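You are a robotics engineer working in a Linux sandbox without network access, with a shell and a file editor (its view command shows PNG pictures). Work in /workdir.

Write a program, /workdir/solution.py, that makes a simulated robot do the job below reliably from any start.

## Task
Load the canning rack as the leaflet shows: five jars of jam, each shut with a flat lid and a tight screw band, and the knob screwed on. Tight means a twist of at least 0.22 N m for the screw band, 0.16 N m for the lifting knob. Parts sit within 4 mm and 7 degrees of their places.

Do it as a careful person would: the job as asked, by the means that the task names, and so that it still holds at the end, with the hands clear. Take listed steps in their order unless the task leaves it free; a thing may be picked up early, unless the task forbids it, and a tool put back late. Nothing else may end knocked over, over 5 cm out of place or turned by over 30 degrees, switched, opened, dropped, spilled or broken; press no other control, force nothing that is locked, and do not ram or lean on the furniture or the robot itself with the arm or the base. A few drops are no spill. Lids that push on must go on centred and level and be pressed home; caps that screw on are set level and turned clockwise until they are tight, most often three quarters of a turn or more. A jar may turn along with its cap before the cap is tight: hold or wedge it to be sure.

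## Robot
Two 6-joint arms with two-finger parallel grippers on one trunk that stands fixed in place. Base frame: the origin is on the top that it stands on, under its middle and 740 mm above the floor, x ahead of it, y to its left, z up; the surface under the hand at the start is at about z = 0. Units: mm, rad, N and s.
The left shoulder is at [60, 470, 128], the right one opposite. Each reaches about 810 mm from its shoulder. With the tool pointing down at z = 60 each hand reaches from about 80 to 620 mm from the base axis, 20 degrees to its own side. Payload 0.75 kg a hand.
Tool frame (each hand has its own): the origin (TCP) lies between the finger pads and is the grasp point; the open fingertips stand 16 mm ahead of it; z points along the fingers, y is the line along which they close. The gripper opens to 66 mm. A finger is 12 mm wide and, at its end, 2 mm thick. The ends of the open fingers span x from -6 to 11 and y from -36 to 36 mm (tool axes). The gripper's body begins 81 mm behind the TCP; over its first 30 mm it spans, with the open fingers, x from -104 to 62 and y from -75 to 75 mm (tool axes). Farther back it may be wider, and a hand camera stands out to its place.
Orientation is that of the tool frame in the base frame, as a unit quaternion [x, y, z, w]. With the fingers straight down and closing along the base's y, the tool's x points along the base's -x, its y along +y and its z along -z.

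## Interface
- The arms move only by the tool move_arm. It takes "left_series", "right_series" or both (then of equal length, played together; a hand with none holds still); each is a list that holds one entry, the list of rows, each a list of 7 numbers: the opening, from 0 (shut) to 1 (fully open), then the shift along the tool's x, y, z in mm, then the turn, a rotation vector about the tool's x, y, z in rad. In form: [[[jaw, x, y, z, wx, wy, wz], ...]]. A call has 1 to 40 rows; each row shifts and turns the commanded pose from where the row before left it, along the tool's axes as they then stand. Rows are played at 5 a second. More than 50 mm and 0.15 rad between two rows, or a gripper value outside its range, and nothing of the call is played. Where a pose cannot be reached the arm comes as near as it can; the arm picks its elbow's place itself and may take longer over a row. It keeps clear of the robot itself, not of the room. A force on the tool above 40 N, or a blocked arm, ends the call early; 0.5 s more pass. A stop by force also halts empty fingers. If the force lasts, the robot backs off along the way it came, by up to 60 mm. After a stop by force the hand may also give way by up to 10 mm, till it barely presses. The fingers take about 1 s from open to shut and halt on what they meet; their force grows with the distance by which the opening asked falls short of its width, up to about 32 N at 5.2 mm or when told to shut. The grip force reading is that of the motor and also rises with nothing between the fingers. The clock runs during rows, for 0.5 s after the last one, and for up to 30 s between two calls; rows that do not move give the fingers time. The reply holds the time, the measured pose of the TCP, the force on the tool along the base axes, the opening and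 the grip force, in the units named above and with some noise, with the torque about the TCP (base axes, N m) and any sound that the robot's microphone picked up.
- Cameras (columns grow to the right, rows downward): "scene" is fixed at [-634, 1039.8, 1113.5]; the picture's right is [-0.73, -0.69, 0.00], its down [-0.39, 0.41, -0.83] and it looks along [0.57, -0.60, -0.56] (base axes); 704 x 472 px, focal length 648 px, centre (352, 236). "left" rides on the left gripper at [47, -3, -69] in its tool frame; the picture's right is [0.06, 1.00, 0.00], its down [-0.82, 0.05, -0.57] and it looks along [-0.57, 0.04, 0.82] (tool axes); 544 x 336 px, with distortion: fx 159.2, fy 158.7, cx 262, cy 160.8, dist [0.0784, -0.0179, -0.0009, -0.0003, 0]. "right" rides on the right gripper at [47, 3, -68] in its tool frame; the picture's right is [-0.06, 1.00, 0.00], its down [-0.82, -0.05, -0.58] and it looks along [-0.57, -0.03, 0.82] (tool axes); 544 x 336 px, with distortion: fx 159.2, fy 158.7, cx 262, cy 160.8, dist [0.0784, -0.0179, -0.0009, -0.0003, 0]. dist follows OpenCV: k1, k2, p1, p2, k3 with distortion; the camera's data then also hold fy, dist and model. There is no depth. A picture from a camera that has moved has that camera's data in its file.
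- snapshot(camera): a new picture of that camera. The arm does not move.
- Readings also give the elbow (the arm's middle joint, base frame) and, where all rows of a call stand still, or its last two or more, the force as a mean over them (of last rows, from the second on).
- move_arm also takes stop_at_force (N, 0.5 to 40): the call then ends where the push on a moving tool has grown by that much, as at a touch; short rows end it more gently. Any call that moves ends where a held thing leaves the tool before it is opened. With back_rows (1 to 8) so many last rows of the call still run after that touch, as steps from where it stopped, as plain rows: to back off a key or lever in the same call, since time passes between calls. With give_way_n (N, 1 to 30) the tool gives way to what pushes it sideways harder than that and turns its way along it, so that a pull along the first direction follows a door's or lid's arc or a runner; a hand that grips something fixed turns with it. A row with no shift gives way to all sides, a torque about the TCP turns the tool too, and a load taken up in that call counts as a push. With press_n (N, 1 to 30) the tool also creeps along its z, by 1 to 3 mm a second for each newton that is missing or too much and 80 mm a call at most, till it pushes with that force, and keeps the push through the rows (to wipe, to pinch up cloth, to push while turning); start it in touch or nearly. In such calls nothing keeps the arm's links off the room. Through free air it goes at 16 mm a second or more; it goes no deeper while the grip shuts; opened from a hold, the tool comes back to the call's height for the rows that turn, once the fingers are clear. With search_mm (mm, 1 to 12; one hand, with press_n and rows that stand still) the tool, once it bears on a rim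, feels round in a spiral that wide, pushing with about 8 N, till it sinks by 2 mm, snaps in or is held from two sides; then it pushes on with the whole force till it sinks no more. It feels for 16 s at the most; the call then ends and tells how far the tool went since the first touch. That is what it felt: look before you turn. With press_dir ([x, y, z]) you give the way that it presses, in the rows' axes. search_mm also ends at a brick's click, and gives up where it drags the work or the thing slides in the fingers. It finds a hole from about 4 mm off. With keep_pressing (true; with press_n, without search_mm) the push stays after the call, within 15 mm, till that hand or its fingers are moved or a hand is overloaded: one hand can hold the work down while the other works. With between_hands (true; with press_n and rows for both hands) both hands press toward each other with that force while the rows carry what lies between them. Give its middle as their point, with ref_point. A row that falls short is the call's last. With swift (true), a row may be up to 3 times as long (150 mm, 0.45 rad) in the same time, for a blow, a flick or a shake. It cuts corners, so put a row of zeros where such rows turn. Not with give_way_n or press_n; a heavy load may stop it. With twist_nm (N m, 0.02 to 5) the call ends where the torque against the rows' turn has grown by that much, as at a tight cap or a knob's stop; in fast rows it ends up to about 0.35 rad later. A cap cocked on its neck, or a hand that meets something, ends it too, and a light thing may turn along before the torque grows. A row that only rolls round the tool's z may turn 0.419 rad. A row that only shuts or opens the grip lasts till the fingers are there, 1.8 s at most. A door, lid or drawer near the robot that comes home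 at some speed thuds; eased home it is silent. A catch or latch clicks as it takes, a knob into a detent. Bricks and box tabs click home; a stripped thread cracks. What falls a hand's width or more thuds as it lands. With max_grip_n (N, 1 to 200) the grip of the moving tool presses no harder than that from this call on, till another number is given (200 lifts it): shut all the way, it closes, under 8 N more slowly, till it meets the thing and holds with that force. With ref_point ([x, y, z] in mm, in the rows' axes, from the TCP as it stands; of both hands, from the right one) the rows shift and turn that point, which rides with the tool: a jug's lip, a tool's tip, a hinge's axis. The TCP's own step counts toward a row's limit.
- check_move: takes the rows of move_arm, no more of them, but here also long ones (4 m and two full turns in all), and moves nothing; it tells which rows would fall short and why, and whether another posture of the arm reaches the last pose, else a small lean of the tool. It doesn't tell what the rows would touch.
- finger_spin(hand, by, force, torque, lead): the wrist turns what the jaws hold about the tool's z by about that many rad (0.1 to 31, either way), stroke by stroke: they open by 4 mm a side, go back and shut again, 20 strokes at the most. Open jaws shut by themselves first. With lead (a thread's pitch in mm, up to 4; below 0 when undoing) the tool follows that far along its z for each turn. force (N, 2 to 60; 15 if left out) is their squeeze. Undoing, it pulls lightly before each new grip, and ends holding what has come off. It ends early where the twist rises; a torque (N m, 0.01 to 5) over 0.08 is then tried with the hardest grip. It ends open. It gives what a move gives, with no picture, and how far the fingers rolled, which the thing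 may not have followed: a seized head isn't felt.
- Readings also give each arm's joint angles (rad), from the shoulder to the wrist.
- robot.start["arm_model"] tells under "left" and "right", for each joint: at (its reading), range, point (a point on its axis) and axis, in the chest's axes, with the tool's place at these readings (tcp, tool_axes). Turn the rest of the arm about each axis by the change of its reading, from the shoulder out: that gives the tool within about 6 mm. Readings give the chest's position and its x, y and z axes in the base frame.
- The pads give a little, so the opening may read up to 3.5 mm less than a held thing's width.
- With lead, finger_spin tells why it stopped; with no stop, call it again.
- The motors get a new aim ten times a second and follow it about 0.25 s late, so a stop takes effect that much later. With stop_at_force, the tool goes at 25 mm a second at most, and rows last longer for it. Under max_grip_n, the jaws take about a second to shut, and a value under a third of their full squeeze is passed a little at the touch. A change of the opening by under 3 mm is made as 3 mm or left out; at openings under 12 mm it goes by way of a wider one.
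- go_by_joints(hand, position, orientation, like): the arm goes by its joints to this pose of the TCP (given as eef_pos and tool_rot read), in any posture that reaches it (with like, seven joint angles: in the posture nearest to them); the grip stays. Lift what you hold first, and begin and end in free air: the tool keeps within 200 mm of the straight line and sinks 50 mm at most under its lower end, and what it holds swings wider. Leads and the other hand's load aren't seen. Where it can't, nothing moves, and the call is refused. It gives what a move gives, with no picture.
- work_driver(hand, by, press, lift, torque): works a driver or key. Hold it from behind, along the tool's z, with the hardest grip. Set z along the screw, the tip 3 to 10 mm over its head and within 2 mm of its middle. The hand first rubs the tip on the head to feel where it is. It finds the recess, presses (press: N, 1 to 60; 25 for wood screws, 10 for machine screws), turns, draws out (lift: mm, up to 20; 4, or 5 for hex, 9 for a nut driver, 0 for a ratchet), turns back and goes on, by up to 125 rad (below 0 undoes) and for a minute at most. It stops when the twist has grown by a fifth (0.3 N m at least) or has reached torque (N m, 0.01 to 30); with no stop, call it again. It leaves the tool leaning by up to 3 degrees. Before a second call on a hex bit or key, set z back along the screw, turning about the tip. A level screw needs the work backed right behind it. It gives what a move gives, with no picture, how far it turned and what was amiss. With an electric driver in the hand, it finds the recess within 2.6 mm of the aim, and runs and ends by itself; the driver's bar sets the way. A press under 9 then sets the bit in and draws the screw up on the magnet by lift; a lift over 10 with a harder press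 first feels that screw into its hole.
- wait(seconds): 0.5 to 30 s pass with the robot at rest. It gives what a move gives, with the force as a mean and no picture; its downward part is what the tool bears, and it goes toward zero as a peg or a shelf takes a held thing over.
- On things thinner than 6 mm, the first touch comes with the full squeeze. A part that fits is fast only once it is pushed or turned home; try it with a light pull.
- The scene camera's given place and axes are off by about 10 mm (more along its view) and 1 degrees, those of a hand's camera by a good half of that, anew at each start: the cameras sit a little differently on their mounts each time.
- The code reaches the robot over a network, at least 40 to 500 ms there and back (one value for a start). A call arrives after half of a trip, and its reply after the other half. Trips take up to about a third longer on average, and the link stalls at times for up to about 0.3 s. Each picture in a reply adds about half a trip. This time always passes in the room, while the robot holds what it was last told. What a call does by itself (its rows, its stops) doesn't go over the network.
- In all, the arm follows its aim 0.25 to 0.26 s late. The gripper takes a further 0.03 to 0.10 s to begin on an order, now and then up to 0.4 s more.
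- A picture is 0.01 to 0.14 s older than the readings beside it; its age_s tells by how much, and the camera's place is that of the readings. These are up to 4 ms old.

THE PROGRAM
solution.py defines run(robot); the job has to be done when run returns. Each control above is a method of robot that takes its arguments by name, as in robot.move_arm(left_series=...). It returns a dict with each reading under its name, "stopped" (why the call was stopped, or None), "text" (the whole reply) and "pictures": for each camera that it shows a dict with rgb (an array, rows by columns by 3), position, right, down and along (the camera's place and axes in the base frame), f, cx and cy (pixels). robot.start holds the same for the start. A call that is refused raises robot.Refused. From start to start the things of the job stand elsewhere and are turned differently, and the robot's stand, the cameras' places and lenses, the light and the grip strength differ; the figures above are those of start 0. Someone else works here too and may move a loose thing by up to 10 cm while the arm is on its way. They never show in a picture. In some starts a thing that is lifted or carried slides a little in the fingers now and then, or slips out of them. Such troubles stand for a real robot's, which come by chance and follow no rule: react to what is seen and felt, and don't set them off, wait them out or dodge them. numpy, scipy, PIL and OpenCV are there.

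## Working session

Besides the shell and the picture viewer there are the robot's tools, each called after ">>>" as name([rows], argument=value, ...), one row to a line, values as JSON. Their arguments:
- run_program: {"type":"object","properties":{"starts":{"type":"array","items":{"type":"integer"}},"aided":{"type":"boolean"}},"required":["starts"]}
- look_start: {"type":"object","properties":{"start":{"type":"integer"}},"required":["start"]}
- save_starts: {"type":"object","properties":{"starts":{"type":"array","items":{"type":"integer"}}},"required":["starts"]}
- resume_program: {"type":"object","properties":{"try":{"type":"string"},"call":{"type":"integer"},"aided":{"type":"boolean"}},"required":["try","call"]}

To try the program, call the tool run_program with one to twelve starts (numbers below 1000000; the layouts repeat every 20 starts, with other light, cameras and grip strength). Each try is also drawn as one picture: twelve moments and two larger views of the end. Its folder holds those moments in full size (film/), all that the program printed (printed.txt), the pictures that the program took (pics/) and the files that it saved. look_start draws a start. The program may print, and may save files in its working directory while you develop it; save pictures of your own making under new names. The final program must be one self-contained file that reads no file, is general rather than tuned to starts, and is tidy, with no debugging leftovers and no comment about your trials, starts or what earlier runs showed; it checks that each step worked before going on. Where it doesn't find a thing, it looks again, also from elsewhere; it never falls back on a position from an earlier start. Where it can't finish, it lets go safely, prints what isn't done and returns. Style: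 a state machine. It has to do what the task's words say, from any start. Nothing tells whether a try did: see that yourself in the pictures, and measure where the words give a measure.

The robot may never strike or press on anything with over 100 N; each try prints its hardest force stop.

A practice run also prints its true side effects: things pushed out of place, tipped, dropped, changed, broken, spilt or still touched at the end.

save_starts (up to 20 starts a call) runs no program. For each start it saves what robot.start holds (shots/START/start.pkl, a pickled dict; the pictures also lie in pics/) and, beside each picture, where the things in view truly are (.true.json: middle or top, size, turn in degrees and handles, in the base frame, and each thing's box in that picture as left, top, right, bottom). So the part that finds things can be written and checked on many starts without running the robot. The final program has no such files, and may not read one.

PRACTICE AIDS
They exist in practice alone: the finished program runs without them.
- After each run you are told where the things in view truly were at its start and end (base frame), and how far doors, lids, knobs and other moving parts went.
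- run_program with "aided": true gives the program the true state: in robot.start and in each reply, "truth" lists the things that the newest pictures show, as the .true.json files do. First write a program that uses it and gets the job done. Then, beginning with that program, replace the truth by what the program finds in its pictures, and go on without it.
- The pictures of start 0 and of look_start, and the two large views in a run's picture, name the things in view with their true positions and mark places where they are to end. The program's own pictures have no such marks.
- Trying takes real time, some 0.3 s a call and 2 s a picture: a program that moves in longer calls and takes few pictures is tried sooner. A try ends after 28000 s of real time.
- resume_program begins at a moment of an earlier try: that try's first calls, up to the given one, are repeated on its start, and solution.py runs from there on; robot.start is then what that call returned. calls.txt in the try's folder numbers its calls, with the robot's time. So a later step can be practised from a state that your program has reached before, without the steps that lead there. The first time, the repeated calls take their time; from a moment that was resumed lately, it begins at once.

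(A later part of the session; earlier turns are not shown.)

```bash
cd /workdir; sed -n 420,951p dev/p6_job.py
```

```text
        if not self.follow_rack(hand.look(), True) or np.linalg.norm(difference(self.rack, goal) * [1, 1, 0, 0, 0, 100]) > 12:
            raise Trouble("the rack isn't where it was to go")
        self.resume = self.plan
        return self.resume

    # ---- states: loading

    def plan(self):
        """Picks the next step, in the leaflet's order."""
        self.resume = self.plan
        stage = min(slot.stage for slot in self.slots)
        self.loose.update({kind: [] for kind in (JAR, LID, BAND)[:stage]})
        self.fallen = [] if stage > EMPTY else self.fallen
        self.kind = KNOB if stage == TIGHT else (JAR, LID, BAND)[min(stage, LIDDED)]
        self.hand = self.hands[HANDLING[self.kind].side]
        if stage == SEATED and self.glimpses():
            return self.review
        if stage == TIGHT:
            self.slot = self.post
            if self.post.stage > EMPTY:
                return self.finish if self.post.stage == TIGHT else self.screw_knob
        else:
            shoulder = self.hand.shoulder
            self.slot = max((s for s in self.slots if s.stage == stage), key=lambda s: np.linalg.norm(apply(self.rack, s.place) - shoulder))
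            if stage >= STARTED:
                return self.run_down if stage == STARTED else self.tighten
        self.park(self.other(self.hand))
        if self.kind is LID and "left" not in self.slot.rims:
            return self.sight_rims
        return self.find if self.fall is None else self.seek

    def sight_rims(self):
        """Measures the rims of the open jars with the hand that will shut them. A jar whose rim doesn't show is checked anew."""
        hand = self.left
        for slot in self.slots:
            if "left" not in slot.rims:
                guess = self.rim(slot, hand)
                seen = self.look_at(hand, JAR, guess, *self.best_lean(hand, LID, guess), [2.5, 2.5, 1.5, 0.01, 0.01])
                if seen is None:
                    self.hand, self.kind, self.slot, slot.stage = self.right, JAR, slot, EMPTY
                    return self.inspect
                slot.rims["left"] = upright(seen)
        return self.plan

    def find(self):
        """Finds a loose thing of the kind and looks at it from above. What the left hand doesn't find, the right one looks for."""
        kind, hand = self.kind, self.hand
        hand.jaw = 1.0
        outlooks, tried = list(OUTLOOKS[hand.side]), []
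        for _ in range(25):
            if kind is JAR and self.fallen:
                return self.examine_jar
            guesses = [t for t in self.loose[kind] if sum(apart(t[0], pose) < 20 for pose in tried) < 2]
            if not guesses:
                if not outlooks:
                    break
                x, y, heading = outlooks.pop(0)
                hand.fly(frame(hand_axes(heading), (x, y, 230)), CLEAR)
                view = hand.look()
                for other in HANDLING:
                    if other is kind or HANDLING[other].side == hand.side:
                        self.note(other, view)
                continue
            guess = max(guesses, key=lambda t: (t[1] >= 1, min(t[1], 0.7) - apart(t[0], self.rack) / 3000))[0]
            self.forget(kind, guess)
            tried.append(guess)
            try:
                lean, heading = self.best_lean(hand, kind, guess, self.seat)
            except Trouble:
                continue
            print('    guess', guess[:3, 3], guess[:3, 2], lean, heading)  #dbg
            for turn in (0, 0.8):
                hand.fly(hand.above(frame(hand_axes(heading + turn, lean), guess[:3, 3]), max(CLEAR, guess[2, 3] + 95)), CLEAR)
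                near = [pose for pose in self.note(kind, hand.look(), guess) if apart(pose, guess) < 25]
                if kind is JAR and self.fallen:
                    break
                if near:
                    self.thing = near[0]
                    return self.examine_knob if kind is KNOB else self.pick
        if hand is self.right:
            raise Trouble(f"no loose {kind.name} is to be seen within reach")
        self.park(hand)
        self.hand = self.right
        return self.find

    def seek(self):
        """Looks from above round the place where a hand lost a thing."""
        hand, place, self.fall = self.hand, self.fall, None
        for turn in (1.2, 0):
            hand.fly(frame(hand_axes(hand.bearing(place) + turn), [*place[:2], 200]), CLEAR)
            view = hand.look()
            self.follow_rack(view, False)
            self.note(self.kind, view, frame(origin=[*place[:2], self.kind.top]))
        return self.find

    def views_round(self, middle, height):
        """The right hand's views of a place from three sides."""
        hand, views = self.right, []
        hand.rise(CLEAR)
        for turn in (-1.1, 1.1, 0):
            heading = hand.bearing(middle) + turn
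            pose = hand.within_reach(frame(hand_axes(heading), middle - 30 * abs(turn) * level(heading) + height * UP))
            if pose is not None and self.clearance(pose, FULL_OPENING, frame(origin=middle)) > 3:
                hand.travel(pose)
                views.append(hand.look())
        if not views:
            raise Trouble(f"the right hand can't look at {np.round(middle)}")
        return views

    def examine_knob(self):
        """Tells which way up the knob rests."""
        middle = self.thing[:3, 3] - MIDDLE[KNOB] * UP
        self.forget(KNOB, self.thing)
        self.thing, quality = fit_knob(self.views_round(middle, 55), middle)
        print('    knob', self.thing[:3, 3], self.thing[:3, 2], '%.2f' % quality)  #dbg
        if quality < 0.55:
            raise Trouble("the knob isn't where it was seen")
        return self.pick if self.thing[2, 2] > 0.85 else self.stand_up

    def examine_jar(self):
        """Tells how a fallen jar lies or leans."""
        middle = self.fallen.pop(0)
        self.thing, quality = fit_fallen_jar([self.without_jars(view) for view in self.views_round(middle, 105)], middle)
        middle, axis = apply(self.thing, -MIDDLE[JAR] * UP), self.thing[:3, 2]
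        print('    jar', middle, axis, '%.2f' % quality)  #dbg
        if quality < 0.5 or any(apart(self.rim(s, self.right), frame(origin=middle)) < 30 for s in self.slots if s.stage > EMPTY):
            raise Trouble("a fallen jar isn't where it was seen")
        if axis[2] < 0.4 and middle[2] < MAT_TOP + JAR.width / 2 + 5:
            self.thing = reaching(tilted_axes(LYING[JAR], heading_of(axis)), -MIDDLE[JAR] * UP, middle)
        return self.pick if axis[2] > 0.95 else self.stand_up

    def fallen_grasps(self, thing, leans):
        """The tool's poses that take a fallen thing, leaning toward its foot: (room, pose), the roomiest first."""
        hand, middle, grasps = self.right, apply(thing, -MIDDLE[self.kind] * UP), []
        way = heading_of(thing[:3, 2]) if thing[2, 2] > -0.85 else hand.bearing(middle) + np.pi / 2
        for lean, side in product(leans, (1, -1)):
            pose = reaching(hand_axes(way + np.pi * (side > 0), side * lean), [2.6, 0, 10], middle)
            back = shifted(pose, -40 * pose[:3, 2])
            if all(q is not None and q[4] > 0.3 for q in map(hand.posture, (pose, back, raised(back, 50)))):
                grasps.append((self.clearance(pose, FULL_OPENING, frame(origin=middle)), pose))
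        return sorted((g for g in grasps if g[0] > 0), key=lambda g: -g[0])

    def free_seats(self, tilt):
        """Poses at this tilt on the places that the jars or the fallen thing leave free, the roomiest first."""
        kind, posts = self.kind, self.obstacles()
        spots = [pose[:2, 3] for pose in self.taken[JAR]]
        spots += [np.mean(spots, 0)] if spots else []
        spots += [apply(self.thing, -MIDDLE[kind] * UP)[:2]] if kind is JAR else []
        rooms = [min((np.linalg.norm(posts[:, :2] - spot, axis=1) - posts[:, 2]).min(), np.linalg.norm(spot - self.rack[:2, 3]) - PLATE_RADIUS)
                 for spot in spots]
        spots = [np.r_[spots[k], MAT_TOP] for k in np.argsort(rooms)[::-1] if rooms[k] > np.hypot(kind.width, kind.height * (tilt > 0)) / 2 + 3]
        if tilt == 0:
            return [resting(kind, spot, 0, 0) for spot in spots]
        seats = [resting(kind, spot, tilt, way) for spot in spots for way in np.arange(0, 6, 0.5)]
        return sorted(seats, key=lambda seat: -sum(room for room, _ in self.fallen_grasps(seat, (0.8, 0.9))))

    def stand_up(self):
        """Turns a fallen thing up, by a quarter turn at most; where the hand has no room to lean, it lays it elsewhere first."""
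        hand, kind, tilt = self.right, self.kind, angle(self.thing[:3, 2], UP)
        raised_to = 0 if tilt < 2.2 else LYING[kind]
        leans = [lean for lean in (0, 0.3, 0.55, 0.72, 0.8, 0.9) if abs(tilt - raised_to - lean) < 1]
        self.fall, options = self.thing[:3, 3], []
        for leans, goal, detour in ((leans, raised_to, 0), ([0], max(tilt, LYING[kind]), 40)):
            for (room, pose), seat in product(self.fallen_grasps(self.thing, leans)[:4], self.free_seats(goal)[:3]):
                hand.held = inv(pose) @ self.thing
                heading, cost = self.best_heading(hand, lambda a: self.setting(hand, seat, a), seat)
                if heading is not None:
                    cost += detour + 50 * self.mishaps_at(pose) - 2 * min(room, 12) + 0.3 * len(options)
                    options.append((cost, pose, seat, heading))
        if not options:
            raise Trouble(f"the fallen {kind.name} can't be reached")
        return self.turn_up(*min(options, key=lambda option: option[0])[1:])

    def turn_up(self, pose, seat, heading):
        """Takes the fallen thing with the tool at this pose and sets it on the seat."""
        hand, kind = self.right, self.kind
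        print('    stand', pose[:3, 2], seat[:3, 3], seat[:3, 2], heading)  #dbg
        self.mishaps.append(pose)  # if it comes to another try, another grasp goes first
        hand.fly(shifted(pose, -40 * pose[:3, 2]), CLEAR)
        hand.settle_at(pose, within=1.5, step=10)
        hand.take(kind, self.thing, HANDLING[kind].grip)
        hand.fly(raised(self.setting(hand, seat, heading), 25), CLEAR)
        self.set_down(hand, seat, heading, 4, MAT_TOP + 2)
        self.withdraw(hand)
        middle, self.fall = apply(seat, -MIDDLE[kind] * UP), None
        if kind is JAR and seat[2, 2] < 0.5:
            self.fallen.insert(0, middle)
        else:
            self.forget(kind, seat)
            self.loose[kind].append((frame(origin=[*middle[:2], kind.top]), 1.0))
        return self.find

    def pick(self):
        """Measures the thing from close by, takes it and lifts it."""
        kind, hand, how = self.kind, self.hand, HANDLING[self.kind]
        self.forget(kind, self.thing)
        for _ in range(3):
            guess = self.thing
            lean, heading = self.best_lean(hand, kind, guess, self.seat)
            hand.move(hand.above(shifted(self.grasp(kind, guess, heading, lean), (how.depth + 28) * guess[:3, 2] * [1, 1, 0]), guess[2, 3] + 44))
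            view = hand.look()
            self.thing, quality = fit_standing(kind, view, guess, 2.5, 0.07)
            print('    near', self.thing[:3, 3].round(1), self.thing[:3, 2], '%.2f %.2f' % (quality, face_share(kind, view, self.thing)), lean)  #dbg
            if not is_there(kind, view, self.thing, quality):
                self.note(kind, view)
                raise Trouble(f"the {kind.name} isn't where it was seen")
            if angle(self.thing[:3, 2], UP) < 0.085:
                self.thing = upright(self.thing)
            if apart(self.thing, guess) < 4 and angle(self.thing[:3, 2], guess[:3, 2]) < 0.08:
                break
        pose, axis = self.grasp(kind, self.thing, heading, lean), self.thing[:3, 2]
        if how.depth > 15:
            hand.move(shifted(pose, (how.depth + 8) * axis), settle=0)
        hand.line_up(pose, TIP, 2.0, axis)
        hand.inch(TIP, apply(pose, TIP))
        print('    at', apply(hand.pose, TIP) - apply(pose, TIP), difference(hand.pose, pose)[3:])  #dbg
        hand.take(kind, self.thing, how.grip)
        if apart(self.thing, self.rack) > PLATE_RADIUS:
            self.taken[kind].append(self.thing)
        hand.move(shifted(pose, 15 * axis), hand.above(pose, pose[2, 3] + 32), step=[10, 20])
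        hand.check_hold(hand.look())
        return self.place

    def place(self):
        """Carries the thing to its place and sets it in."""
        kind, hand, slot, how = self.kind, self.hand, self.slot, HANDLING[self.kind]
        for _ in range(3):
            seat = self.seat
            heading = self.best_heading(hand, lambda a: self.setting(hand, seat, a), seat)[0]
            if heading is None:
                raise Trouble(f"the {kind.name}'s place can't be reached")
            if kind is KNOB:
                heading, sweep = self.free_sweep(hand, seat, 5.2)
            self.carry(hand, self.setting(hand, seat, heading), how.hover)
            self.resume = self.plan if kind is KNOB else self.inspect
            view = hand.look()
            hand.check_hold(view)
            if not self.follow_rack(view, hand is self.right) and not self.jar_shows(hand, view):
                raise Trouble("the rack doesn't show")
            if apart(self.seat, seat) < 8:
                break
        if kind is BAND:
            return self.hook_on(heading)
        for nudge in NUDGES:
            *aside, left = self.set_down(hand, shifted(self.seat, [*nudge, 0]), heading, how.entry, how.beyond) + [*nudge, 0]
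            if kind is KNOB and left < 4.0 and self.thread_takes(hand, sweep):
                slot.stage, slot.turned = STARTED, sweep
                self.withdraw(hand)
                return self.plan
            if kind is not KNOB and left < 4.0 - how.beyond and (kind is not LID or np.hypot(*aside) < 1.8):
                self.withdraw(hand)
                return self.inspect
            hand.move(raised(hand.pose, how.entry + 18 - left), step=10)
            hand.check_hold(hand.look())
        raise Trouble(f"the {kind.name} doesn't go into its place")

    def hook_on(self, heading):
        """Sets a band on tilted: its low edge feels for the neck, then the rest swings down over the lid."""
        hand, seat = self.hand, self.seat
        foot, pose = apply(hand.held, -BAND.height * UP), self.setting(hand, seat, heading)
        place = apply(pose, foot)

        def tilted(side, share):
            return reaching(rot(0.24 * share * np.cross(UP, side)) @ pose[:3, :3], foot, place - 2 * side + (1.5 + 6.5 * share) * UP)

        sides = [level(hand.bearing(place) + turn) for turn in (np.pi, 2.2, -2.2, 1.4, -1.4, 0)]
        sides = [side for side in sides if hand.posture(raised(tilted(side, 1), 20)) is not None]
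        if not sides:
            raise Trouble("the band can't be tilted at its place")
        side = max(sides, key=lambda s: min(self.clearance(tilted(s, 1), BAND.width, seat), 10))
        hand.line_up(shifted(tilted(side, 1), 5.5 * side), foot, 7)
        for out in (3.5, -3):
            hand.inch(foot, place + out * side + 8 * UP, free=False)
            print('      hook', (apply(hand.pose, foot) - place) @ np.array([side, np.cross(UP, side), UP]).T, '%.1f' % wrap(heading_of(side) - hand.bearing(place)))  #dbg
        hand.move(*(tilted(side, share) for share in np.linspace(0.8, 0, 5)), free=False)
        print('      hook', (apply(hand.pose, foot) - place) @ np.array([side, np.cross(UP, side), UP]).T)  #dbg
        if not hand.holds():
            raise Trouble("the band slipped out of the fingers")
        if (apply(hand.pose, foot) - place)[2] > 6:
            hand.move(raised(hand.pose, 18), step=10)
            self.resume = self.centre_lid
            raise Trouble("the band doesn't go over the lid")
        hand.inch(foot, place - HANDLING[BAND].beyond * UP, free=False)
        print('      down 0', apply(hand.pose, foot) - place)  #dbg
        self.withdraw(hand)
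        return self.inspect

    def inspect(self):
        """Checks that the thing sits in its place; one that sits badly is centred or taken again."""
        kind, hand, slot, seat = self.kind, self.hand, self.slot, self.seat
        self.resume = self.inspect
        self.park(self.other(hand))
        for view in self.views_of(hand, seat, *self.best_lean(hand, kind, seat)):
            seen, quality = fit_thing(kind, [view], seat, [2.5, 2.5, 0.5, 0.01, 0.01] if kind is LID else [2.5, 2.5, 2.5, 0.05, 0.05])
            face = face_share(kind, view, seen)
            print('    placed', seen[:3, 3].round(1), difference(seen, seat)[:5], '%.2f %.2f' % (quality, face), 'jam %.3f' % share_of(view, "jam", seat, [14, 17, 19, 21]))  #dbg
            if kind is LID:
                off = apart(seen, shifted(seat, 1.4 * unit((view.eye - seat[:3, 3]) * [1, 1, 0])))  # the thread makes it seem nearer
                sits = face > 0.7 and (quality < 0.5 or off < 3 + slot.shifts) and share_of(view, "jam", seat, [14, 17, 19, 21]) < 0.02
            else:
                sits = face > 0.3 and quality > 0.6 and np.linalg.norm(difference(seen, seat) * [1, 1, 1, 40, 40, 0]) < 5.0
            if sits:
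                if kind is JAR:
                    slot.rims["right"] = frame(origin=[*seen[:2, 3], JAR.top])
                slot.stage += 1
                return self.plan
            if kind is LID and face > 0.5 and slot.shifts < 5:
                return self.centre_lid
            self.thing, quality = fit_thing(kind, [view], seat, [6, 6, 4, 0.15, 0.15])
            print('    badly', self.thing[:3, 3].round(1), difference(self.thing, seat)[:5], '%.2f %.2f' % (quality, face_share(kind, view, self.thing)))  #dbg
            if quality > 0.7 and face_share(kind, view, self.thing) > 0.5 and np.linalg.norm(difference(self.thing, seat) * [1, 1, 1, 40, 40, 0]) > 4.5:
                return self.pick
        if kind is LID:
            slot.rims.pop("left", None)  # the jar has to show open before another lid comes
        return self.plan

    def centre_lid(self):
        """Takes a lid that lies off the middle of its jar by its very edge, above the neck, and moves it over."""
        hand, rim = self.right, self.rim(self.slot, self.right)
        self.kind, self.slot.stage, self.resume = LID, JARRED, self.inspect
        self.slot.shifts += 1
        self.park(self.left)
        bearing = hand.bearing(rim[:3, 3])
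        lid = self.look_at(hand, LID, raised(rim, 4), 0, bearing, [6, 6, 0.5, 0.03, 0.03])
        if lid is None:
            raise Trouble("a lid doesn't show on its jar")
        heading = bearing + wrap(2 * (heading_of(lid[:3, 3] - rim[:3, 3]) - bearing)) / 2
        for height in (2.4, 1.2, 0.0, -1.2):
            pose = reaching(hand_axes(heading), TIP, [*lid[:2, 3], rim[2, 3] + height])
            hand.line_up(pose, TIP, 2.0)
            hand.inch(TIP, apply(pose, TIP))
            hand.set_jaw(0, max_grip_n=HANDLING[LID].grip)
            print('    edge', hand.width, apply(hand.pose, TIP) - rim[:3, 3])  #dbg
            if hand.width > LID.width - 4:
                break
            hand.set_jaw(FULL_OPENING)
        self.thing = lid
        hand.take(LID, lid, HANDLING[LID].grip)
        hand.move(raised(hand.pose, 13), step=7)
        hand.check_hold(hand.look())
        self.set_down(hand, raised(rim, HANDLING[LID].rest), heading, 4, -1)
        self.withdraw(hand)
        return self.inspect

    # ---- states: screwing

    def run_down(self):
        """Turns a band down its thread until the jar turns along."""
        hand, slot = self.right, self.slot
        self.park(self.left)
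        guess = raised(self.rim(slot, hand), HANDLING[BAND].rest)
        heading, sweep = self.free_sweep(hand, guess, 3.4)
        top = self.look_at(hand, BAND, guess, 0, heading, [2.5, 2.5, 2.5, 0.03, 0.03])
        if top is None:
            raise Trouble("a band doesn't show")
        print('    sweep', heading - hand.bearing(top[:3, 3]), sweep)  #dbg
        strokes = int(np.ceil(9.4 / sweep))
        for stroke in range(strokes):
            sunk = min(BAND_TRAVEL, THREAD_LEAD * slot.turned / (2 * np.pi))
            hand.settle_at(frame(hand_axes(heading), [*top[:2, 3], guess[2, 3] + 8 - sunk]), within=1.5, step=12)
            hand.grip(BAND.width)
            was = hand.pose  #dbg
            turned = hand.play(hand.bear(9) + hand.roll(sweep))
            print('    stroke', turned, hand.width, '%.2f' % hand.twist, hand.pose[:3, 3] - was[:3, 3])  #dbg
            slot.turned += sweep
            hand.let_go()
            if not turned:
                raise Trouble("the hand was stopped while it turned a band")
            if stroke < strokes - 1:
                hand.play(hand.roll(-sweep))
        hand.move(raised(hand.pose, 36), step=15)
        seen, quality = fit_thing(BAND, [hand.look()], raised(top, -BAND_TRAVEL), [2.5, 2.5, 2.5, 0.03, 0.03])
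        print('    after', seen[:3, 3].round(1), difference(seen, top)[:5], '%.2f' % quality)  #dbg
        if quality > 0.6:
            change = (seen[:3, 3] - slot.rims.get("right", seen)[:3, 3]) * [1, 1, 0]
            slot.rims = {side: shifted(rim, change) for side, rim in slot.rims.items()}
        hand.rise(CLEAR)
        if quality > 0.6 and seen[2, 3] > guess[2, 3] - 0.4 * BAND_TRAVEL:
            raise Trouble("a band didn't go down its thread")
        slot.stage = SEATED
        return self.plan

    def review(self):
        """Looks from above at what was only glimpsed where the hands will need the room."""
        hand, guess = self.right, self.glimpses()[0]
        self.forget(KNOB, guess)
        self.park(self.left)
        hand.fly(frame(hand_axes(hand.bearing(guess[:3, 3])), [*guess[:2, 3], CLEAR]), CLEAR)
        self.loose[KNOB] += [(pose, 1.0) for pose, _ in find_things(KNOB, hand.look(), guess[:2, 3] - 25, guess[:2, 3] + 25)]
        return self.plan

    def tighten(self):
        """One hand holds the jar while the other twists its band tight."""
        slot = self.slot
        holder, way = self.best_hands(self.rim(slot, self.right))
        turner = self.other(holder)
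        self.park(turner)
        if holder.q[4] > 0:
            self.park(holder)
        hold = holding_jar(self.rim(slot, holder), way)
        back = shifted(hold, 25 * level(way))
        holder.jaw = turner.jaw = 1.0
        holder.swing_to(holder.posture(raised(back, 110), -1))
        holder.move(raised(back, 15))
        holder.settle_at(back, within=1.5)
        holder.look()  #dbg
        holder.move(hold, step=10)
        print('    holder', difference(holder.pose, hold))  #dbg
        holder.grip(JAR.width)
        holder.play(holder.bear(0))
        print('    holder', holder.width, difference(holder.pose, hold))  #dbg
        guess = raised(self.rim(slot, turner), HANDLING[BAND].rest - BAND_TRAVEL)
        turner.fly(raised(turning_band(guess, way), 65), CLEAR)
        top, quality = fit_thing(BAND, [turner.look()], guess, [2.5, 2.5, 1.5, 0.02, 0.02])
        print('    band', difference(top, guess)[:5], '%.2f' % quality)  #dbg
        pose = turning_band(top if quality > 0.55 else guess, way)
        turner.move(raised(pose, 18))
        turner.settle_at(pose, within=1.5, step=8)
        turner.grip(BAND.width)
        before, slot.borne = slot.borne, turner.wring(BAND_TWIST, 0.025)
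        slot.stage = TIGHT if slot.borne > 0.75 or min(slot.borne, before) > 0.6 else SEATED if slot.borne > 0.45 else STARTED
        self.withdraw(turner)
        self.park(turner)
        self.withdraw(holder)
        if slot.stage != TIGHT:
            raise Trouble("a band didn't come tight")
        return self.plan

    def screw_knob(self):
        """Turns the knob down the post: quickly in a soft grip, near its seat slowly in a hard one. Then twists it tight."""
        hand, post, tight = self.right, self.post, False
        self.park(self.left)
        heading, sweep = self.free_sweep(hand, self.seat, 5.2)
        for view in self.views_of(hand, self.seat, 0, heading):
            view.hide(self.seat, KNOB.width / 2 + 2, KNOB.height)
            if self.follow_rack(view, True):
                break
        else:
            raise Trouble("the rack doesn't show")
        middle, height = self.seat[:2, 3], self.seat[2, 3] - 6
        hand.travel(frame(hand_axes(heading), [*middle, height + 40]))
        for _ in range(10):
            sunk = KNOB_LEAD * min(post.turned, KNOB_THREAD) / (2 * np.pi)
            hand.settle_at(frame(hand_axes(heading), [*middle, height - sunk]), within=1.5, step=12)
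            hand.grip(KNOB.width, 16)
            was = hand.pose  #dbg
            start, quick = hand.q[5], np.clip(KNOB_THREAD - 1.0 - post.turned, 0.05, sweep)
            free = hand.play(hand.roll(quick), twist_nm=0.13) and hand.twist < 0.13
            print('    stroke', free, hand.width, '%.2f %.2f' % (hand.twist, hand.q[5]), hand.pose[:3, 3] - was[:3, 3], hand.reply['stopped'])  #dbg
            if quick < sweep or not free:
                hand.grip(KNOB.width)
                hand.play(hand.bear(12))  # the push keeps the rack from turning along
                rest = max(0.1, sweep - hand.roll_sign * (hand.q[5] - start))
                if not hand.play(hand.roll(rest, 0.07), twist_nm=0.1) or hand.twist > 0.13:
                    print('    slow', hand.width, '%.2f %.2f' % (hand.twist, hand.q[5]), hand.pose[:3, 3] - was[:3, 3], hand.reply['stopped'])  #dbg
                    tight = hand.wring(KNOB_TWIST, 0.014) > 0.75
            post.turned += hand.roll_sign * (hand.q[5] - start)
            middle = hand.pose[:2, 3]  # the light rack goes where the fingers take it
            hand.let_go()
            if tight:
                break
            hand.play(hand.roll(hand.roll_sign * (start - hand.q[5])))
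        hand.move(raised(hand.pose, 35), hand.above(hand.pose, CLEAR + 20), step=[15, 30])
        print('    knob', post.turned, tight, middle - self.seat[:2, 3])  #dbg
        if not tight or post.turned < 0.75 * KNOB_THREAD:
            raise Trouble("the knob isn't down and tight")
        post.stage = TIGHT
        return self.plan

    # ---- states: the end

    def finish(self):
        """Takes the hands clear."""
        for hand in sorted(self.hands.values(), key=lambda h: h.q[4] < 0):
            self.park(hand)
        print("Done: five jars are shut tight in the rack, and the knob is screwed on.")

    def recover(self):
        """Gets both hands free after a step that did not work; what they hold goes back where it came from."""
        for hand in sorted(self.hands.values(), key=lambda h: h.q[4] < 0):
            hand.play(hand.still(1))
            self.mishaps.append(hand.pose)
            if hand.kind is not None:
                self.fall = (self.thing if hand.holds() else hand.pose)[:3, 3]
            if hand.holds():
                hand.check_hold(hand.look())
                heading = self.best_heading(hand, lambda a: self.setting(hand, self.thing, a), self.thing)[0]
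                if heading is None:
                    heading = hand.bearing(self.thing[:3, 3])
                self.carry(hand, self.setting(hand, self.thing, heading), 35)
                self.set_down(hand, self.thing, heading, 8, HANDLING[hand.kind].beyond)
            self.withdraw(hand)
            hand.jaw, hand.kind = 1.0, None
            if hand.q[4] < 0:
                self.park(self.other(hand))
                self.park(hand)
        return self.resume

    def give_up(self):
        """Lets go, takes the hands clear and prints what isn't done."""
        for hand in sorted(self.hands.values(), key=lambda h: h.q[4] < 0):
            for step in (self.withdraw, Hand.let_go, self.park):
                try:
                    step(hand)
                except self.troubles as trouble:
                    print(f"give_up: {trouble}")
        for stage, what in ((JARRED, "jars aren't in the rack"), (LIDDED, "lids aren't on"), (STARTED, "bands aren't on"), (TIGHT, "bands aren't tight")):
            count = sum(slot.stage < stage for slot in self.slots)
            if count:
                print(f"Not done: {count} of the 5 {what}.")
        if self.post.stage < TIGHT:
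            print("Not done: the knob isn't screwed tight.")

    def step(self, state):
        """Runs a state and gives the next. A state that keeps coming up with nothing gained ends the job."""
        progress = (state.__name__, self.resume.__name__ if self.slot is None else sum(s.stage for s in self.slots + [self.post]))
        self.tries[progress] += 1
        if self.tries[progress] > MOST_TRIES:
            return self.give_up
        try:
            return state()
        except self.troubles as trouble:
            print(f"{state.__name__}: {trouble}")
            print('    TROUBLE')  #dbg
            return self.recover


def run(robot):
    job = Job(robot)
    state = job.fit_cameras
    while state is not None:
        state = job.step(state)
```

```bash
cd /workdir; cat dev/p5_hand.py; cat dev/p4_things.py
```

```text
# ---------------------------------------------------------------- a hand with its camera

OFFSET_SPREAD = np.radians([1.3, 0.5, 0.5, 3.0, 2.2, 2.5])
FREE_SPAN = [(120, -200), (360, 120)]  # the corners of the stretch round the rack in which a way may bend


def box(*spans):
    return np.stack(np.meshgrid(*[np.linspace(a, b, int(np.ceil((b - a) / 12)) + 1) for a, b in spans]), -1).reshape(-1, 3)


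def gripper_points(width):
    """Points of the gripper in the tool frame: fingers, rail, bracket, camera and wrist."""
    fingers = [(x, side * (width / 2 + y), 16 - h) for h in range(0, 97, 6) for side in (1, -1)
               for x in np.linspace(max(-2.3 - 0.365 * h, -28), min(7.5 + 0.2 * h, 20), 3 + h // 16)
               for y in (0.1 * h, min(2 + 0.44 * h, 34))]
    return np.vstack([fingers, box((-28, 22), (-75, 75), (-108, -81)), box((-106, -20), (-25, 25), (-140, -94)),
                      box((30, 62), (-16, 16), (-88, -57)), box((-28, 28), (-35, 35), (-230, -108))])


class Hand(Arm):
    """An arm with its camera, and the pose in the tool frame of what it holds."""

    def __init__(self, robot, side):
        super().__init__(robot, side)
        self.nominal = inv(self.tool) @ camera_pose(robot.start["pictures"][side])
        self.mount, self.cast = self.nominal, np.zeros(2)
        self.kind = self.held = self.sureness = None

    def look(self):
        return View(self.robot.snapshot(camera=self.side)["pictures"][self.side], self.pose, self.mount, self.width, self.cast)

    def bearing(self, point):
        return heading_of(point - self.shoulder)

    def within_reach(self, pose):
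        """The pose, with the fingers leant from or toward the shoulder as far as the reach needs; or None."""
        axis = np.cross(level(self.bearing(pose[:3, 3])), UP)
        for lean in (0, 0.06, -0.06, 0.12, -0.12, 0.2, -0.2, 0.3, -0.3, 0.4, -0.4, 0.5, -0.5, 0.65):
            leant = nudged(pose, np.r_[0, 0, 0, lean * axis])
            if self.posture(leant) is not None:
                return leant
        return None

    def above(self, pose, height):
        """The pose at this height, within reach."""
        high = self.within_reach(raised(pose, height - pose[2, 3]))
        if high is None:
            raise Trouble(f"the {self.side} arm can't get above {np.round(pose[:3, 3])}")
        return high

    def eased(self, pose):
        """A pose on the way, leant into easy reach where that can be done."""
        leant = self.within_reach(pose)
        return pose if leant is None else leant

    def travel(self, pose, step=45.0):
        """To a far pose in free air, at an even height."""
        heights = np.linspace(self.pose[2, 3], pose[2, 3], 9)[1:]
        way = [self.eased(raised(stop, height - stop[2, 3])) for stop, height in zip(self.way_to(pose, 8), heights)]
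        gaps = [difference(b, a) for a, b in zip([self.pose] + way, way)]
        size = max(max(np.linalg.norm(g[:3]) / step, np.linalg.norm(g[3:]) / 0.12) for g in gaps)
        self.move(*(way if size > 0.6 else way[1::2] if size > 0.25 else way[-1:]), step=step)

    def rise(self, height):
        if self.pose[2, 3] < height - 12:
            self.move(self.above(self.pose, height), settle=0)

    def fly(self, pose, height):
        """Up to the height, across, and down to the pose if that is lower."""
        self.rise(height)
        self.travel(self.above(pose, max(height, pose[2, 3])))
        if pose[2, 3] < height - 1:
            self.move(pose)

    def detours(self, way, obstacles, floor):
        """The way bent so that less of what the hand holds passes high over obstacles, the best first; last the way as it is."""
        line, t = np.array([apply(stop, self.held[:3, 3])[:2] for stop in way]), np.linspace(0, 1, len(way))[:, None]
        sizes = np.linalg.norm(line[-1] - line[0]) * np.linspace(0, 0.7, 1000)[:, None, None]
        early, late = sizes * np.random.default_rng(0).normal(size=(2, 1000, 1, 2))
        bends = 3 * t * (1 - t) * ((1 - t) * early + t * late)
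        curves, known = line + bends, np.vstack([line, FREE_SPAN])
        near = np.linalg.norm(curves[:, :, None] - obstacles[:, :2], axis=3) < obstacles[:, 2] + self.kind.width / 2 + 13
        costs = (np.linalg.norm(np.diff(curves, axis=1), axis=2) * (np.where(near, obstacles[:, 3] - floor, 0).max(2)[:, 1:].clip(0) + 14)).sum(1)
        fits = (curves >= known.min(0)) & (curves <= known.max(0)) & (np.linalg.norm(curves - self.shoulder[:2], axis=2, keepdims=True) < 660)
        better = [k for k in np.argsort(costs) if costs[k] < 0.9 * costs[0] and fits[k].all()]
        return [[shifted(stop, [*bend, 0]) for stop, bend in zip(way, bends[k])] for k in better[:5] + [0]]

    def over(self, way, obstacles, floor):
        """The way, raised no higher than the floor and the obstacles ask for the hand and what it holds."""
        sunk = 1.1 * self.kind.height  # it may slide a little
        foot = np.vstack([share * self.kind.width * RADIAL[::6] for share in (0.5, 0.2)]) - sunk * UP
        points, needs = np.vstack([gripper_points(self.width), apply(self.held, foot)]), []
        for stop in way:
            places = apply(stop, points)
            near = np.linalg.norm(places[:, None, :2] - obstacles[:, :2], axis=2) < obstacles[:, 2] + 10
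            tops = np.maximum(np.where(near, obstacles[:, 3], 0).max(1), floor)
            needs.append(stop[2, 3] + (tops + 12 - places[:, 2]).max())
        needs[0], needs[-1] = max(needs[0], way[0][2, 3]), max(needs[-1], way[-1][2, 3])
        heights = [max(need - 0.8 * apart(stop, other) for need, other in zip(needs, way)) for stop in way]
        print('    carry', np.round(heights[::3]), heights[-1] - way[-1][2, 3], way[len(way) * 2 // 3][:2, 3].round())  #dbg
        return [self.above(stop, height) for stop, height in zip(way, heights)]

    def carry(self, pose, obstacles, floor):
        """Takes what it holds to the pose or above it: gently and low, round the obstacles rather than over them.

        An obstacle is (x, y, radius, top).
        """
        gap = difference(pose, self.pose)
        way = [self.pose, *self.way_to(pose, int(max(np.linalg.norm(gap[:3]) / 13, np.linalg.norm(gap[3:]) / 0.1)) + 1)]
        for detour in self.detours(way, obstacles, floor):
            try:
                track = self.track(self.over(detour, obstacles, floor), 24)
            except Trouble:
                continue
            return self.follow(track)
        raise Trouble(f"the {self.side} arm can't carry the {self.kind.name} to {np.round(pose[:3, 3])}")

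    def line_up(self, pose, point, height, axis=UP):
        """Brings the tool over the pose, so that one of its points stands this far up the axis from its place."""
        place = apply(pose, point)
        goal = self.solve(pose, self.q + self.offsets)
        if goal is None:
            raise Trouble(f"the {self.side} arm can't reach {np.round(place)}")
        start = self.forward(self.inched(goal, point, place + (height + 10) * axis))[0]
        self.move(start, step=20, settle=3)
        if apart(self.pose, start) > 3:
            self.move(start)
        for more in (4.5, 2.5, 1.2, 0):
            off = apply(self.pose, point) - place
            if off @ axis < height - 0.5 or (more < 4 and np.linalg.norm(np.cross(off, axis)) < 0.45):
                break
            self.inch(point, place + min(height + more, off @ axis - 0.8) * axis)
            print('      inch', apply(self.pose, point) - place - (height + more) * axis)  #dbg

    def lower(self, pose, point, entry, beyond):
        """Down to a pose whose last stretch is a fit, and a little beyond, pressing lightly; gives how far the point is off."""
        self.line_up(pose, point, entry + 2.5)
        place = apply(pose, point)
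        for height in np.linspace(entry, -beyond, int(np.clip((entry + beyond) / 3.4, 1, 3)) + 1)[1:]:
            self.inch(point, place + height * UP, free=False)
            left = apply(self.pose, point) - place
            print('      down', '%.1f' % height, left, self.reply[self.side + '_contact_force'])  #dbg
            if not 2 - beyond < left[2] < height + 2.2:
                break
        return left

    def grip(self, width, force=200):
        """Shuts the fingers on a thing of this width."""
        self.set_jaw(0, max_grip_n=force)
        if not -6 < self.width - width < 3:
            raise Trouble(f"the {self.side} fingers shut to {self.width:.0f} mm on a thing of {width:.0f} mm")

    def wring(self, twist, step):
        """Twists what the fingers grip, step by step, up to this torque about the upright; gives the share that it bore.

        Where the fingers slip before that, the third highest reading counts.
        """
        shares = [0.0] * 3
        for _ in range(12):
            if not self.play(self.roll(step, step / 2 + 1e-6)):
                break
            about_upright = self.reply[self.side + "_moment"][2]
            print('      twist %.2f %.2f' % (self.twist, about_upright))  #dbg
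            shares.append(min(self.twist, about_upright / 0.75) / twist)
            if shares[-1] > 1 or self.twist > 1.5 * twist:
                return 1.0
        return sorted(shares)[-3]

    def take(self, kind, thing, force):
        """Shuts the fingers on the thing at this pose."""
        self.grip(kind.width, force)
        self.kind, self.held, self.sureness = kind, inv(self.pose) @ thing, 0.6
        self.held[1, 3] = 0

    def let_go(self):
        """Eases the arm and opens the fingers."""
        rows = self.bear(0) + self.still(1)
        self.jaw, self.kind = 1.0, None
        self.play(rows + self.still(3))

    def holds(self):
        return self.kind is not None and 0.45 * self.kind.width < self.width < self.kind.width + 5

    def check_hold(self, view):
        """Measures how the thing sits in the fingers and leaves it out of the view; tells whether it shows clearly."""
        if not self.holds():
            raise Trouble(f"the {self.kind.name} slipped out of the fingers")
        own = copy(view)
        own.tool = np.eye(4)
        down = -self.held[:3, 2] * min(1.0, self.kind.height / 40)
        held, quality = fit_thing(self.kind, [own], self.held, [1.5, 0.5, 1.5, 0.015, 0.06])
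        if quality < 0.75:
            fits = [fit_thing(self.kind, [own], shifted(self.held, slide * down), [4, 0.5, 4, 0.03, 0.2]) for slide in (0, 8, 16)]
            better = max(fits, key=lambda f: f[1])
            held, quality = better if better[1] > quality + 0.1 else (held, quality)
        print('    held', held[:3, 3].round(1), held[:3, 2], '%.2f' % quality, 'was', self.held[:3, 3].round(1), self.held[:3, 2], self.width)  #dbg
        slid = np.linalg.norm(difference(held, self.held) * [1, 1, 0.7, 25, 25, 0]) > 2.5
        needed = 0.87 if self.kind is LID else 0.6  # a lid has little room to slide, and its edge is easily mistaken
        if quality > (needed if slid else self.sureness):
            self.held, self.sureness = held, quality
        view.hide(view.tool @ self.held, self.kind.width / 2 + 2, self.kind.height)
        return quality > 0.55


def find_offsets(hands, sightings):
    """Sets the arms' joint offsets from (hand, joint readings, rack in the tool frame) of a rack at rest.

    Gives the rack's pose and the hands of the sightings that agree with it.
    """
    roughs = [hand.forward(q)[0] @ seen for hand, q, seen in sightings]
    rough = min(roughs, key=lambda r: sum(angle(r[:3, 0], other[:3, 0]) for other in roughs))
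    start = frame(rot(UP * heading_of(rough[:3, 0])), rough[:3, 3] * [1, 1, 0])

    def rack(x):
        return nudged(start, np.r_[x[12:14], 0, 0, 0, x[14]])

    def misfit(x):
        offsets = dict(zip(hands, x[:12].reshape(2, 6)))
        return np.concatenate([difference(hand.forward(q + offsets[hand])[0] @ seen, rack(x)) * [1, 1, 1, 250, 250, 250]
                               for hand, q, seen in sightings])

    x = np.zeros(15)
    for scale in (20, 3, 0.5):
        x = fit(misfit, x, np.r_[OFFSET_SPREAD, OFFSET_SPREAD, 60, 60, 0.3], scale)
    for hand, offsets in zip(hands, x[:12].reshape(2, 6)):
        hand.offsets = offsets
    print("    misfit", np.abs(misfit(x)).reshape(-1, 6).max(1))  #dbg
    return rack(x), [s[0] for s, errors in zip(sightings, misfit(x).reshape(-1, 6)) if np.abs(errors).max() < 3.5]

# ---------------------------------------------------------------- jars, lids, bands and the knob

RADIAL = np.array([level(a) for a in np.linspace(0, 2 * np.pi, 72, endpoint=False)])
OPPONENT = np.array([[0.17, 1.0, 0.35], [0.17, -1.0, 0.35], [0.17, 0.0, -0.7]])
MAT_TOP = 8.0
FAR_SIDE = 540.0  # beyond it stand the leaflet, with its pictures of the things, and maybe a wall


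class Kind:
    """A round thing. Its pose has the origin in the middle of its top and z up its axis.

    Each ring of its outline is (radius, height, side, inner, tint). Side 1 is the arc toward the
    camera and -1 the far one; an inner ring is seen against what lies inside it; tint is 1 where the
    kind's colour is on the thing's own side of the ring and -1 where it is on the other.
    """

    def __init__(self, name, width, height, top, slant, colour, face, rings):
        self.name, self.width, self.height, self.top, self.slant = name, width, height, top, slant
        self.colour, self.face, self.rings = colour, face, np.array(rings, float)

    def outline(self, view, pose):
        """Points of the outline that the view shows, their pixels, the way into the thing and their tints."""
        eye = apply(inv(pose), view.eye)
        radius, height, side, inner, _ = self.rings.T[:, :, None]
        points = radius[..., None] * RADIAL + height[..., None] * UP
        sight = unit(eye - points)
        shown = (sight * RADIAL).sum(2) * side > 0.03
        for k in np.flatnonzero(inner):
            passing = points + sight * ((height[k] - height) / sight[..., 2])[..., None]
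            blocked = (inner > 0) & (np.hypot(passing[..., 0], passing[..., 1]) > radius[k] - 0.3)
            blocked[k] = False
            shown &= ~blocked
        ring, place = np.nonzero(shown)
        points, inward = points[shown], RADIAL[place] * (2 * inner[ring] - 1)
        uv = view.project(points, pose)
        normals = unit(view.project(points + np.cross(UP, inward), pose) - uv)[:, ::-1] * [1, -1]
        normals *= np.sign(((view.project(points + inward, pose) - uv) * normals).sum(1))[:, None]
        clear = view.shows(uv - 3 * normals) & view.shows(uv)
        return points[clear], uv[clear], normals[clear], self.rings[ring[clear], 4]


JAR = Kind("jar", 55, 66, 72, 0.17, "glossy jam", (0, 17), [(21.5, -8.9, -1, 1, -1), (20.9, 0, 1, 1, -1), (24.4, 0.2, -1, 0, 0)])
LID = Kind("lid", 50, 5, 19, 0.05, "steel", (0, 23), [(25.05, 0, -1, 0, 1), (25.1, -0.5, 1, 0, 1)])
BAND = Kind("band", 57, 15, 21, 0.15, "gold", (21, 28), [(28.6, -0.5, -1, 0, 1), (20.5, -0.5, 1, 1, 1), (28.1, -15.8, 1, 0, 1)])
KNOB = Kind("knob", 32, 26, 26, 0.05, "black", (0, 14), [(15.7, -2.2, -1, 0, 1), (15.7, -13.6, 1, 0, 1)])
LYING = {KNOB: 1.71, JAR: np.pi / 2}  # the tilt of one that rests on its side
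MIDDLE = {KNOB: 7.0, JAR: 33.0}  # how far below its top a fallen one is gripped


def hull(*rings):
    """Points of a convex round part, from its (radius, height) rings."""
    return np.vstack([radius * RADIAL[::3] + height * UP for radius, height in rings])


KNOB_PARTS = [hull((13.5, 0), (15.5, -2), (15.5, -12), (8, -17)), hull((8, -17), (8, -26))]  # head and stem
JAR_PARTS = [hull((24.5, -63)), hull((24.5, -62), (24.5, -16)), hull((24.5, -15), (24.5, 0)), hull((20, -4))]  # foot, jam, neck, mouth


def colour_edges(view, uv, normals, reach):
    """Where the colour first leaves the background's, along each normal; and whether it does so clearly."""
    for span, softness in ((reach, 12.0), (1.0, 1e3)):
        places, steps = across(uv, normals, span)
        colours = sample(view.rgb, places) @ OPPONENT
        gap = np.linalg.norm(colours - colours[:, :3].mean(1, keepdims=True), axis=2)
        offsets, rise = steepest(gap * softness / (gap + softness), steps, span)
        uv = uv + offsets[:, None] * normals
    return uv, rise > 3.0


def search_outline(kind, views, guess, spread):
    """The nudge of the guess, out of many random ones, that lays the outline on the strongest edges."""
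    draws, middle, scatter = np.random.default_rng(0), np.zeros(6), np.diag(spread ** 2)
    for gap in (4.0, 3.0, 2.5, 2.0, 1.5):
        tries = draws.multivariate_normal(middle, scatter, 250)
        turns = Rotation.from_rotvec(tries[:, 3:]).as_matrix() @ guess[:3, :3]
        scores = -0.004 * ((tries / spread) ** 2).sum(1)
        for view in views:
            points, _, normals, tints = kind.outline(view, nudged(guess, middle))
            uv = view.project(points @ turns.transpose(0, 2, 1) + (guess[:3, 3] + tries[:, :3])[:, None])
            within, without = uv + gap * normals, uv - gap * normals
            contrast = np.linalg.norm((sample(view.rgb, within) - sample(view.rgb, without)) @ OPPONENT, axis=2)
            colour = view.colours[kind.colour]
            marks = contrast / (contrast + 20) + 0.5 * tints * (sample(colour, within) - sample(colour, without))
            scores += marks.sum(1) / max(len(points), 20) / len(views)
        best = tries[np.argsort(-scores)[:20]]
        middle, scatter = best.mean(0), 1.5 * np.cov(best.T) + np.diag((0.04 * spread) ** 2)
    return middle


def fit_thing(kind, views, guess, spread, search=True):
    """The pose near the guess that fits the outline in these views, and the share of the outline that bears it out."""
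    spread = np.r_[spread, 1e-6]
    x = search_outline(kind, views, guess, spread) if search else np.zeros(6)

    def misfit(x):
        pose = nudged(guess, x)
        return np.concatenate([((view.project(points, pose) - uv) * normals).sum(1) for view, points, uv, normals in edges])

    for reach in (3, 2, 1.5):
        edges, count = [], 0
        for view in views:
            points, uv, normals, _ = kind.outline(view, nudged(guess, x))
            uv, clear = colour_edges(view, uv, normals, reach)
            edges.append((view, points[clear], uv[clear], normals[clear]))
            count += len(points)
        if count < 25:
            return guess, 0.0
        x = fit(misfit, x, spread, 0.25 * reach, 3)
    return nudged(guess, x), float((np.abs(misfit(x)) < 0.7).sum() / max(count, 45))


def fit_standing(kind, view, guess, spread, slant):
    """Fits a thing that may stand tilted. One view can feign a tilt, so an upright fit goes first if it is as good."""
    straight = fit_thing(kind, [view], upright(guess), [spread, spread, spread, 0.02, 0.02])
    tilted = fit_thing(kind, [view], guess, [spread, spread, spread, slant, slant])
    return tilted if tilted[1] > straight[1] + 0.04 and angle(tilted[0][:3, 2], UP) < 0.55 else straight


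def dark_edges(view, middle):
    """Seen from above round a place: cells whose sum over a shape is the length of its outline that is dark within."""
    shade, seen, _ = view.plan(np.log(view.grey + 5), middle - 36, middle + 35.5, middle[2], 1.0)
    slopes = np.array(np.gradient(blur(shade, 1.2))) * seen
    slopes /= np.linalg.norm(slopes, axis=0) + 0.03
    return np.gradient(slopes[0], axis=0) + np.gradient(slopes[1], axis=1)


def tilted_axes(tilt, way):
    """The axes of a thing whose top is tilted toward a heading."""
    return rot(tilt * np.cross(UP, level(way)))


def paint(parts, pose, eye, middle, size):
    """Seen from above round a place: for each cell, the number (from 1) of the part that the eye sees there, or 0."""
    shape = np.zeros((size, size), np.uint8)
    sights = [apply(pose, part) - eye for part in parts]
    for k in np.argsort([-np.linalg.norm(rays.mean(0)) for rays in sights]):
        cells = (eye + sights[k] * (middle[2] - eye[2]) / sights[k][:, 2:] - middle + size / 2)[:, 1::-1]
        cv2.fillConvexPoly(shape, cv2.convexHull((16 * cells).astype(np.int32)), int(k) + 1, shift=4)
    return shape


def best_rest(match, middle, depth, starts, spread, rounds):
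    """The pose that matches best, and how well, by a random search from each (tilt, way); its middle lies at this depth."""
    def pose_of(x):
        return reaching(tilted_axes(*x[3:]), -depth * UP, middle + x[:3])

    draws, fits = np.random.default_rng(0), []
    for tilt, way in starts:
        x = np.array([0, 0, 0, tilt, way])
        for width in np.geomspace(1, 0.1, rounds):
            x = max([x, *(x + width * np.array(spread) * draws.normal(size=(30, 5)))], key=lambda v: match(pose_of(v)))
        fits.append((pose_of(x), match(pose_of(x)) - 0.01 * tilt))
    return max(fits, key=lambda f: f[1])


def fit_knob(views, middle):
    """The pose of the knob near a place, whichever way up it rests, and the share of its outline that shows there."""
    patches, several = [(view.eye, dark_edges(view, middle)) for view in views], len(views) > 1

    def match(pose):
        shapes = [(paint(KNOB_PARTS, pose, eye, middle, len(edges)) > 0, edges) for eye, edges in patches]
        return np.mean([edges[shape].sum() / (3.8 * np.sqrt(shape.sum() + 50)) for shape, edges in shapes])

    starts = [(0, 0), (np.pi, 0), *product((1.1, LYING[KNOB]), np.arange(0, 6, np.pi / 4))]
    return best_rest(match, middle, 10, starts, [5, 5, 4 * several, 0, 0.4], 24 if several else 4)


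def jar_marks(view, middle):
    """Seen from above round a place: how each cell speaks for the background and for each part of a jar."""
    jam, seen, _ = view.plan(view.colours["glossy jam"], middle - 60, middle + 59.5, middle[2], 1.0)
    blue = view.plan(np.log(view.rgb[..., 2] + 5), middle - 60, middle + 59.5, middle[2], 1.0)[0]
    pale = np.clip((blue - np.median(blue[jam < 0.5])) / 0.3, 0, 1)
    return seen * np.array([0 * jam, jam / 2, 2 * jam - 1, pale * (1 - jam) - jam, 2 * jam - 1])


def fit_fallen_jar(views, middle):
    """The pose of a jar that lies or leans near a place, and how much of it the colours bear out."""
    patches, several = [(view.eye, jar_marks(view, middle)) for view in views], len(views) > 1

    def match(pose):
        shapes = [(paint(JAR_PARTS, pose, eye, middle, marks.shape[1]), marks) for eye, marks in patches]
        return np.mean([np.take_along_axis(marks, shape[None], 0).sum() for shape, marks in shapes]) / 2800

    starts = product((0.7, LYING[JAR]), np.arange(0, 6, np.pi / 3))
    return best_rest(match, middle, JAR.height / 2, starts, [7, 7, 5 * several, 0.15 * several, 0.4], 20 if several else 6)


def resting(kind, place, tilt, way):
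    """The pose of a jar or the knob at rest on a place, with its top tilted toward a heading."""
    axes = tilted_axes(tilt, way)
    points = np.vstack(KNOB_PARTS) if kind is KNOB else hull((kind.width / 2, 0), (kind.width / 2, -kind.height))
    return frame(axes, place + MIDDLE[kind] * axes[:, 2] * [1, 1, 0] - (points @ axes[2]).min() * UP)


def disc(inside, outside, cell):
    steps = np.arange(-np.ceil(outside / cell), np.ceil(outside / cell) + 1) * cell
    radii = np.hypot(*np.meshgrid(steps, steps))
    kernel = ((radii >= inside) & (radii <= outside)).astype(np.float32)
    return kernel / kernel.sum()


def likely_places(kind, view, low, high, height):
    """Places at this height where a patch of the kind's colour and size shows, the best first."""
    colour, seen, points = view.plan(view.colours[kind.colour], np.subtract(low, 40), np.add(high, 40), height, 2.0)
    seen = (seen & (np.linalg.norm((points - view.eye)[..., :2], axis=2) < 1.7 * (view.eye[2] - height))).astype(np.float32)

    def share(inside, outside):
        kernel = disc(inside, outside, 2.0)
        shown = cv2.filter2D(seen, -1, kernel, borderType=cv2.BORDER_CONSTANT)
        return cv2.filter2D(colour * seen, -1, kernel, borderType=cv2.BORDER_CONSTANT) / (shown + 0.02), shown

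    inside, outside = kind.face
    score, shown = share(inside, outside)
    score = score - 0.8 * share(outside + 5, outside + 10)[0] - (0.3 * share(0, inside - 7)[0] if inside else 0)
    score = blur(np.where(shown > 0.7, score, 0), 1.0)
    peaks = (score == ndimage.maximum_filter(score, 11)) & (score > 0.3)
    places = points[peaks][np.argsort(-score[peaks])]
    return [p for p in places if (p[:2] > low).all() and (p[:2] < high).all()][:12]


def share_of(view, colour, pose, radii):
    """How much of these circles round the pose's origin has the colour, of what the view shows of them."""
    uv = view.project(RADIAL * np.reshape(radii, (-1, 1, 1)), pose).reshape(-1, 2)
    shown = view.shows(uv)
    return float(sample(view.colours[colour], uv)[shown].sum() / max(shown.sum(), 1))


def face_share(kind, view, pose):
    inside, outside = kind.face
    return share_of(view, kind.colour, pose, np.linspace(inside + 1.5, outside - 3, 3))


def is_there(kind, view, pose, quality):
    """Tells whether a fit bears a thing out. Glare may take the colour of its face."""
    return pose[2, 3] > kind.height - 7 and (quality > 0.85 or (quality > 0.6 and face_share(kind, view, pose) > 0.3))


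def find_things(kind, view, low, high, *guesses):
    """The things of a kind that the view shows at the guesses or in a stretch of the table: (pose, quality) each."""
    found, heights = [], [kind.top, kind.height] if kind is LID else [kind.top]  # a lid may have fallen off its stand
    places = [place for height in heights for place in likely_places(kind, view, low, high, height)]
    for place in places + [guess[:3, 3] for guess in guesses]:
        if any(np.linalg.norm(pose[:3, 3] - place) < 0.6 * kind.width for pose, _ in found):
            continue
        if kind is KNOB:
            pose, quality = fit_knob([view], place - 6 * UP)
            pose = frame(origin=[*apply(pose, -7 * UP)[:2], kind.top])
        else:
            pose, quality = fit_standing(kind, view, frame(origin=place), 4, kind.slant)
        if quality < 0.6 or not kind.height - 8 < pose[2, 3] < kind.top + 14 or (kind is not KNOB and face_share(kind, view, pose) < 0.4):
            continue
        table = share_of(view, "table", frame(origin=pose[:3, 3]), kind.width / 2 + np.array([10, 18]))
        if table > (0.8 if pose[0, 3] > FAR_SIDE else 0.35) or (kind is KNOB and quality > 0.68 and pose[0, 3] < FAR_SIDE):
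            found.append((pose, quality))
    return found


def find_fallen_jars(view, low, high):
    """The middles of the jars in a stretch of the table that the view shows and that aren't left out of it."""
    found = []
    for place in likely_places(JAR, view, low, high, MAT_TOP + JAR.width / 2)[:4]:
        pose, quality = fit_fallen_jar([view], place)
        middle = apply(pose, -MIDDLE[JAR] * UP)
        print('    fallen?', middle, pose[:3, 2], '%.2f' % quality)  #dbg
        if quality > 0.6 and middle[0] < FAR_SIDE and all(np.linalg.norm(middle - other) > 45 for other in found):
            found.append(middle)
    return found
```

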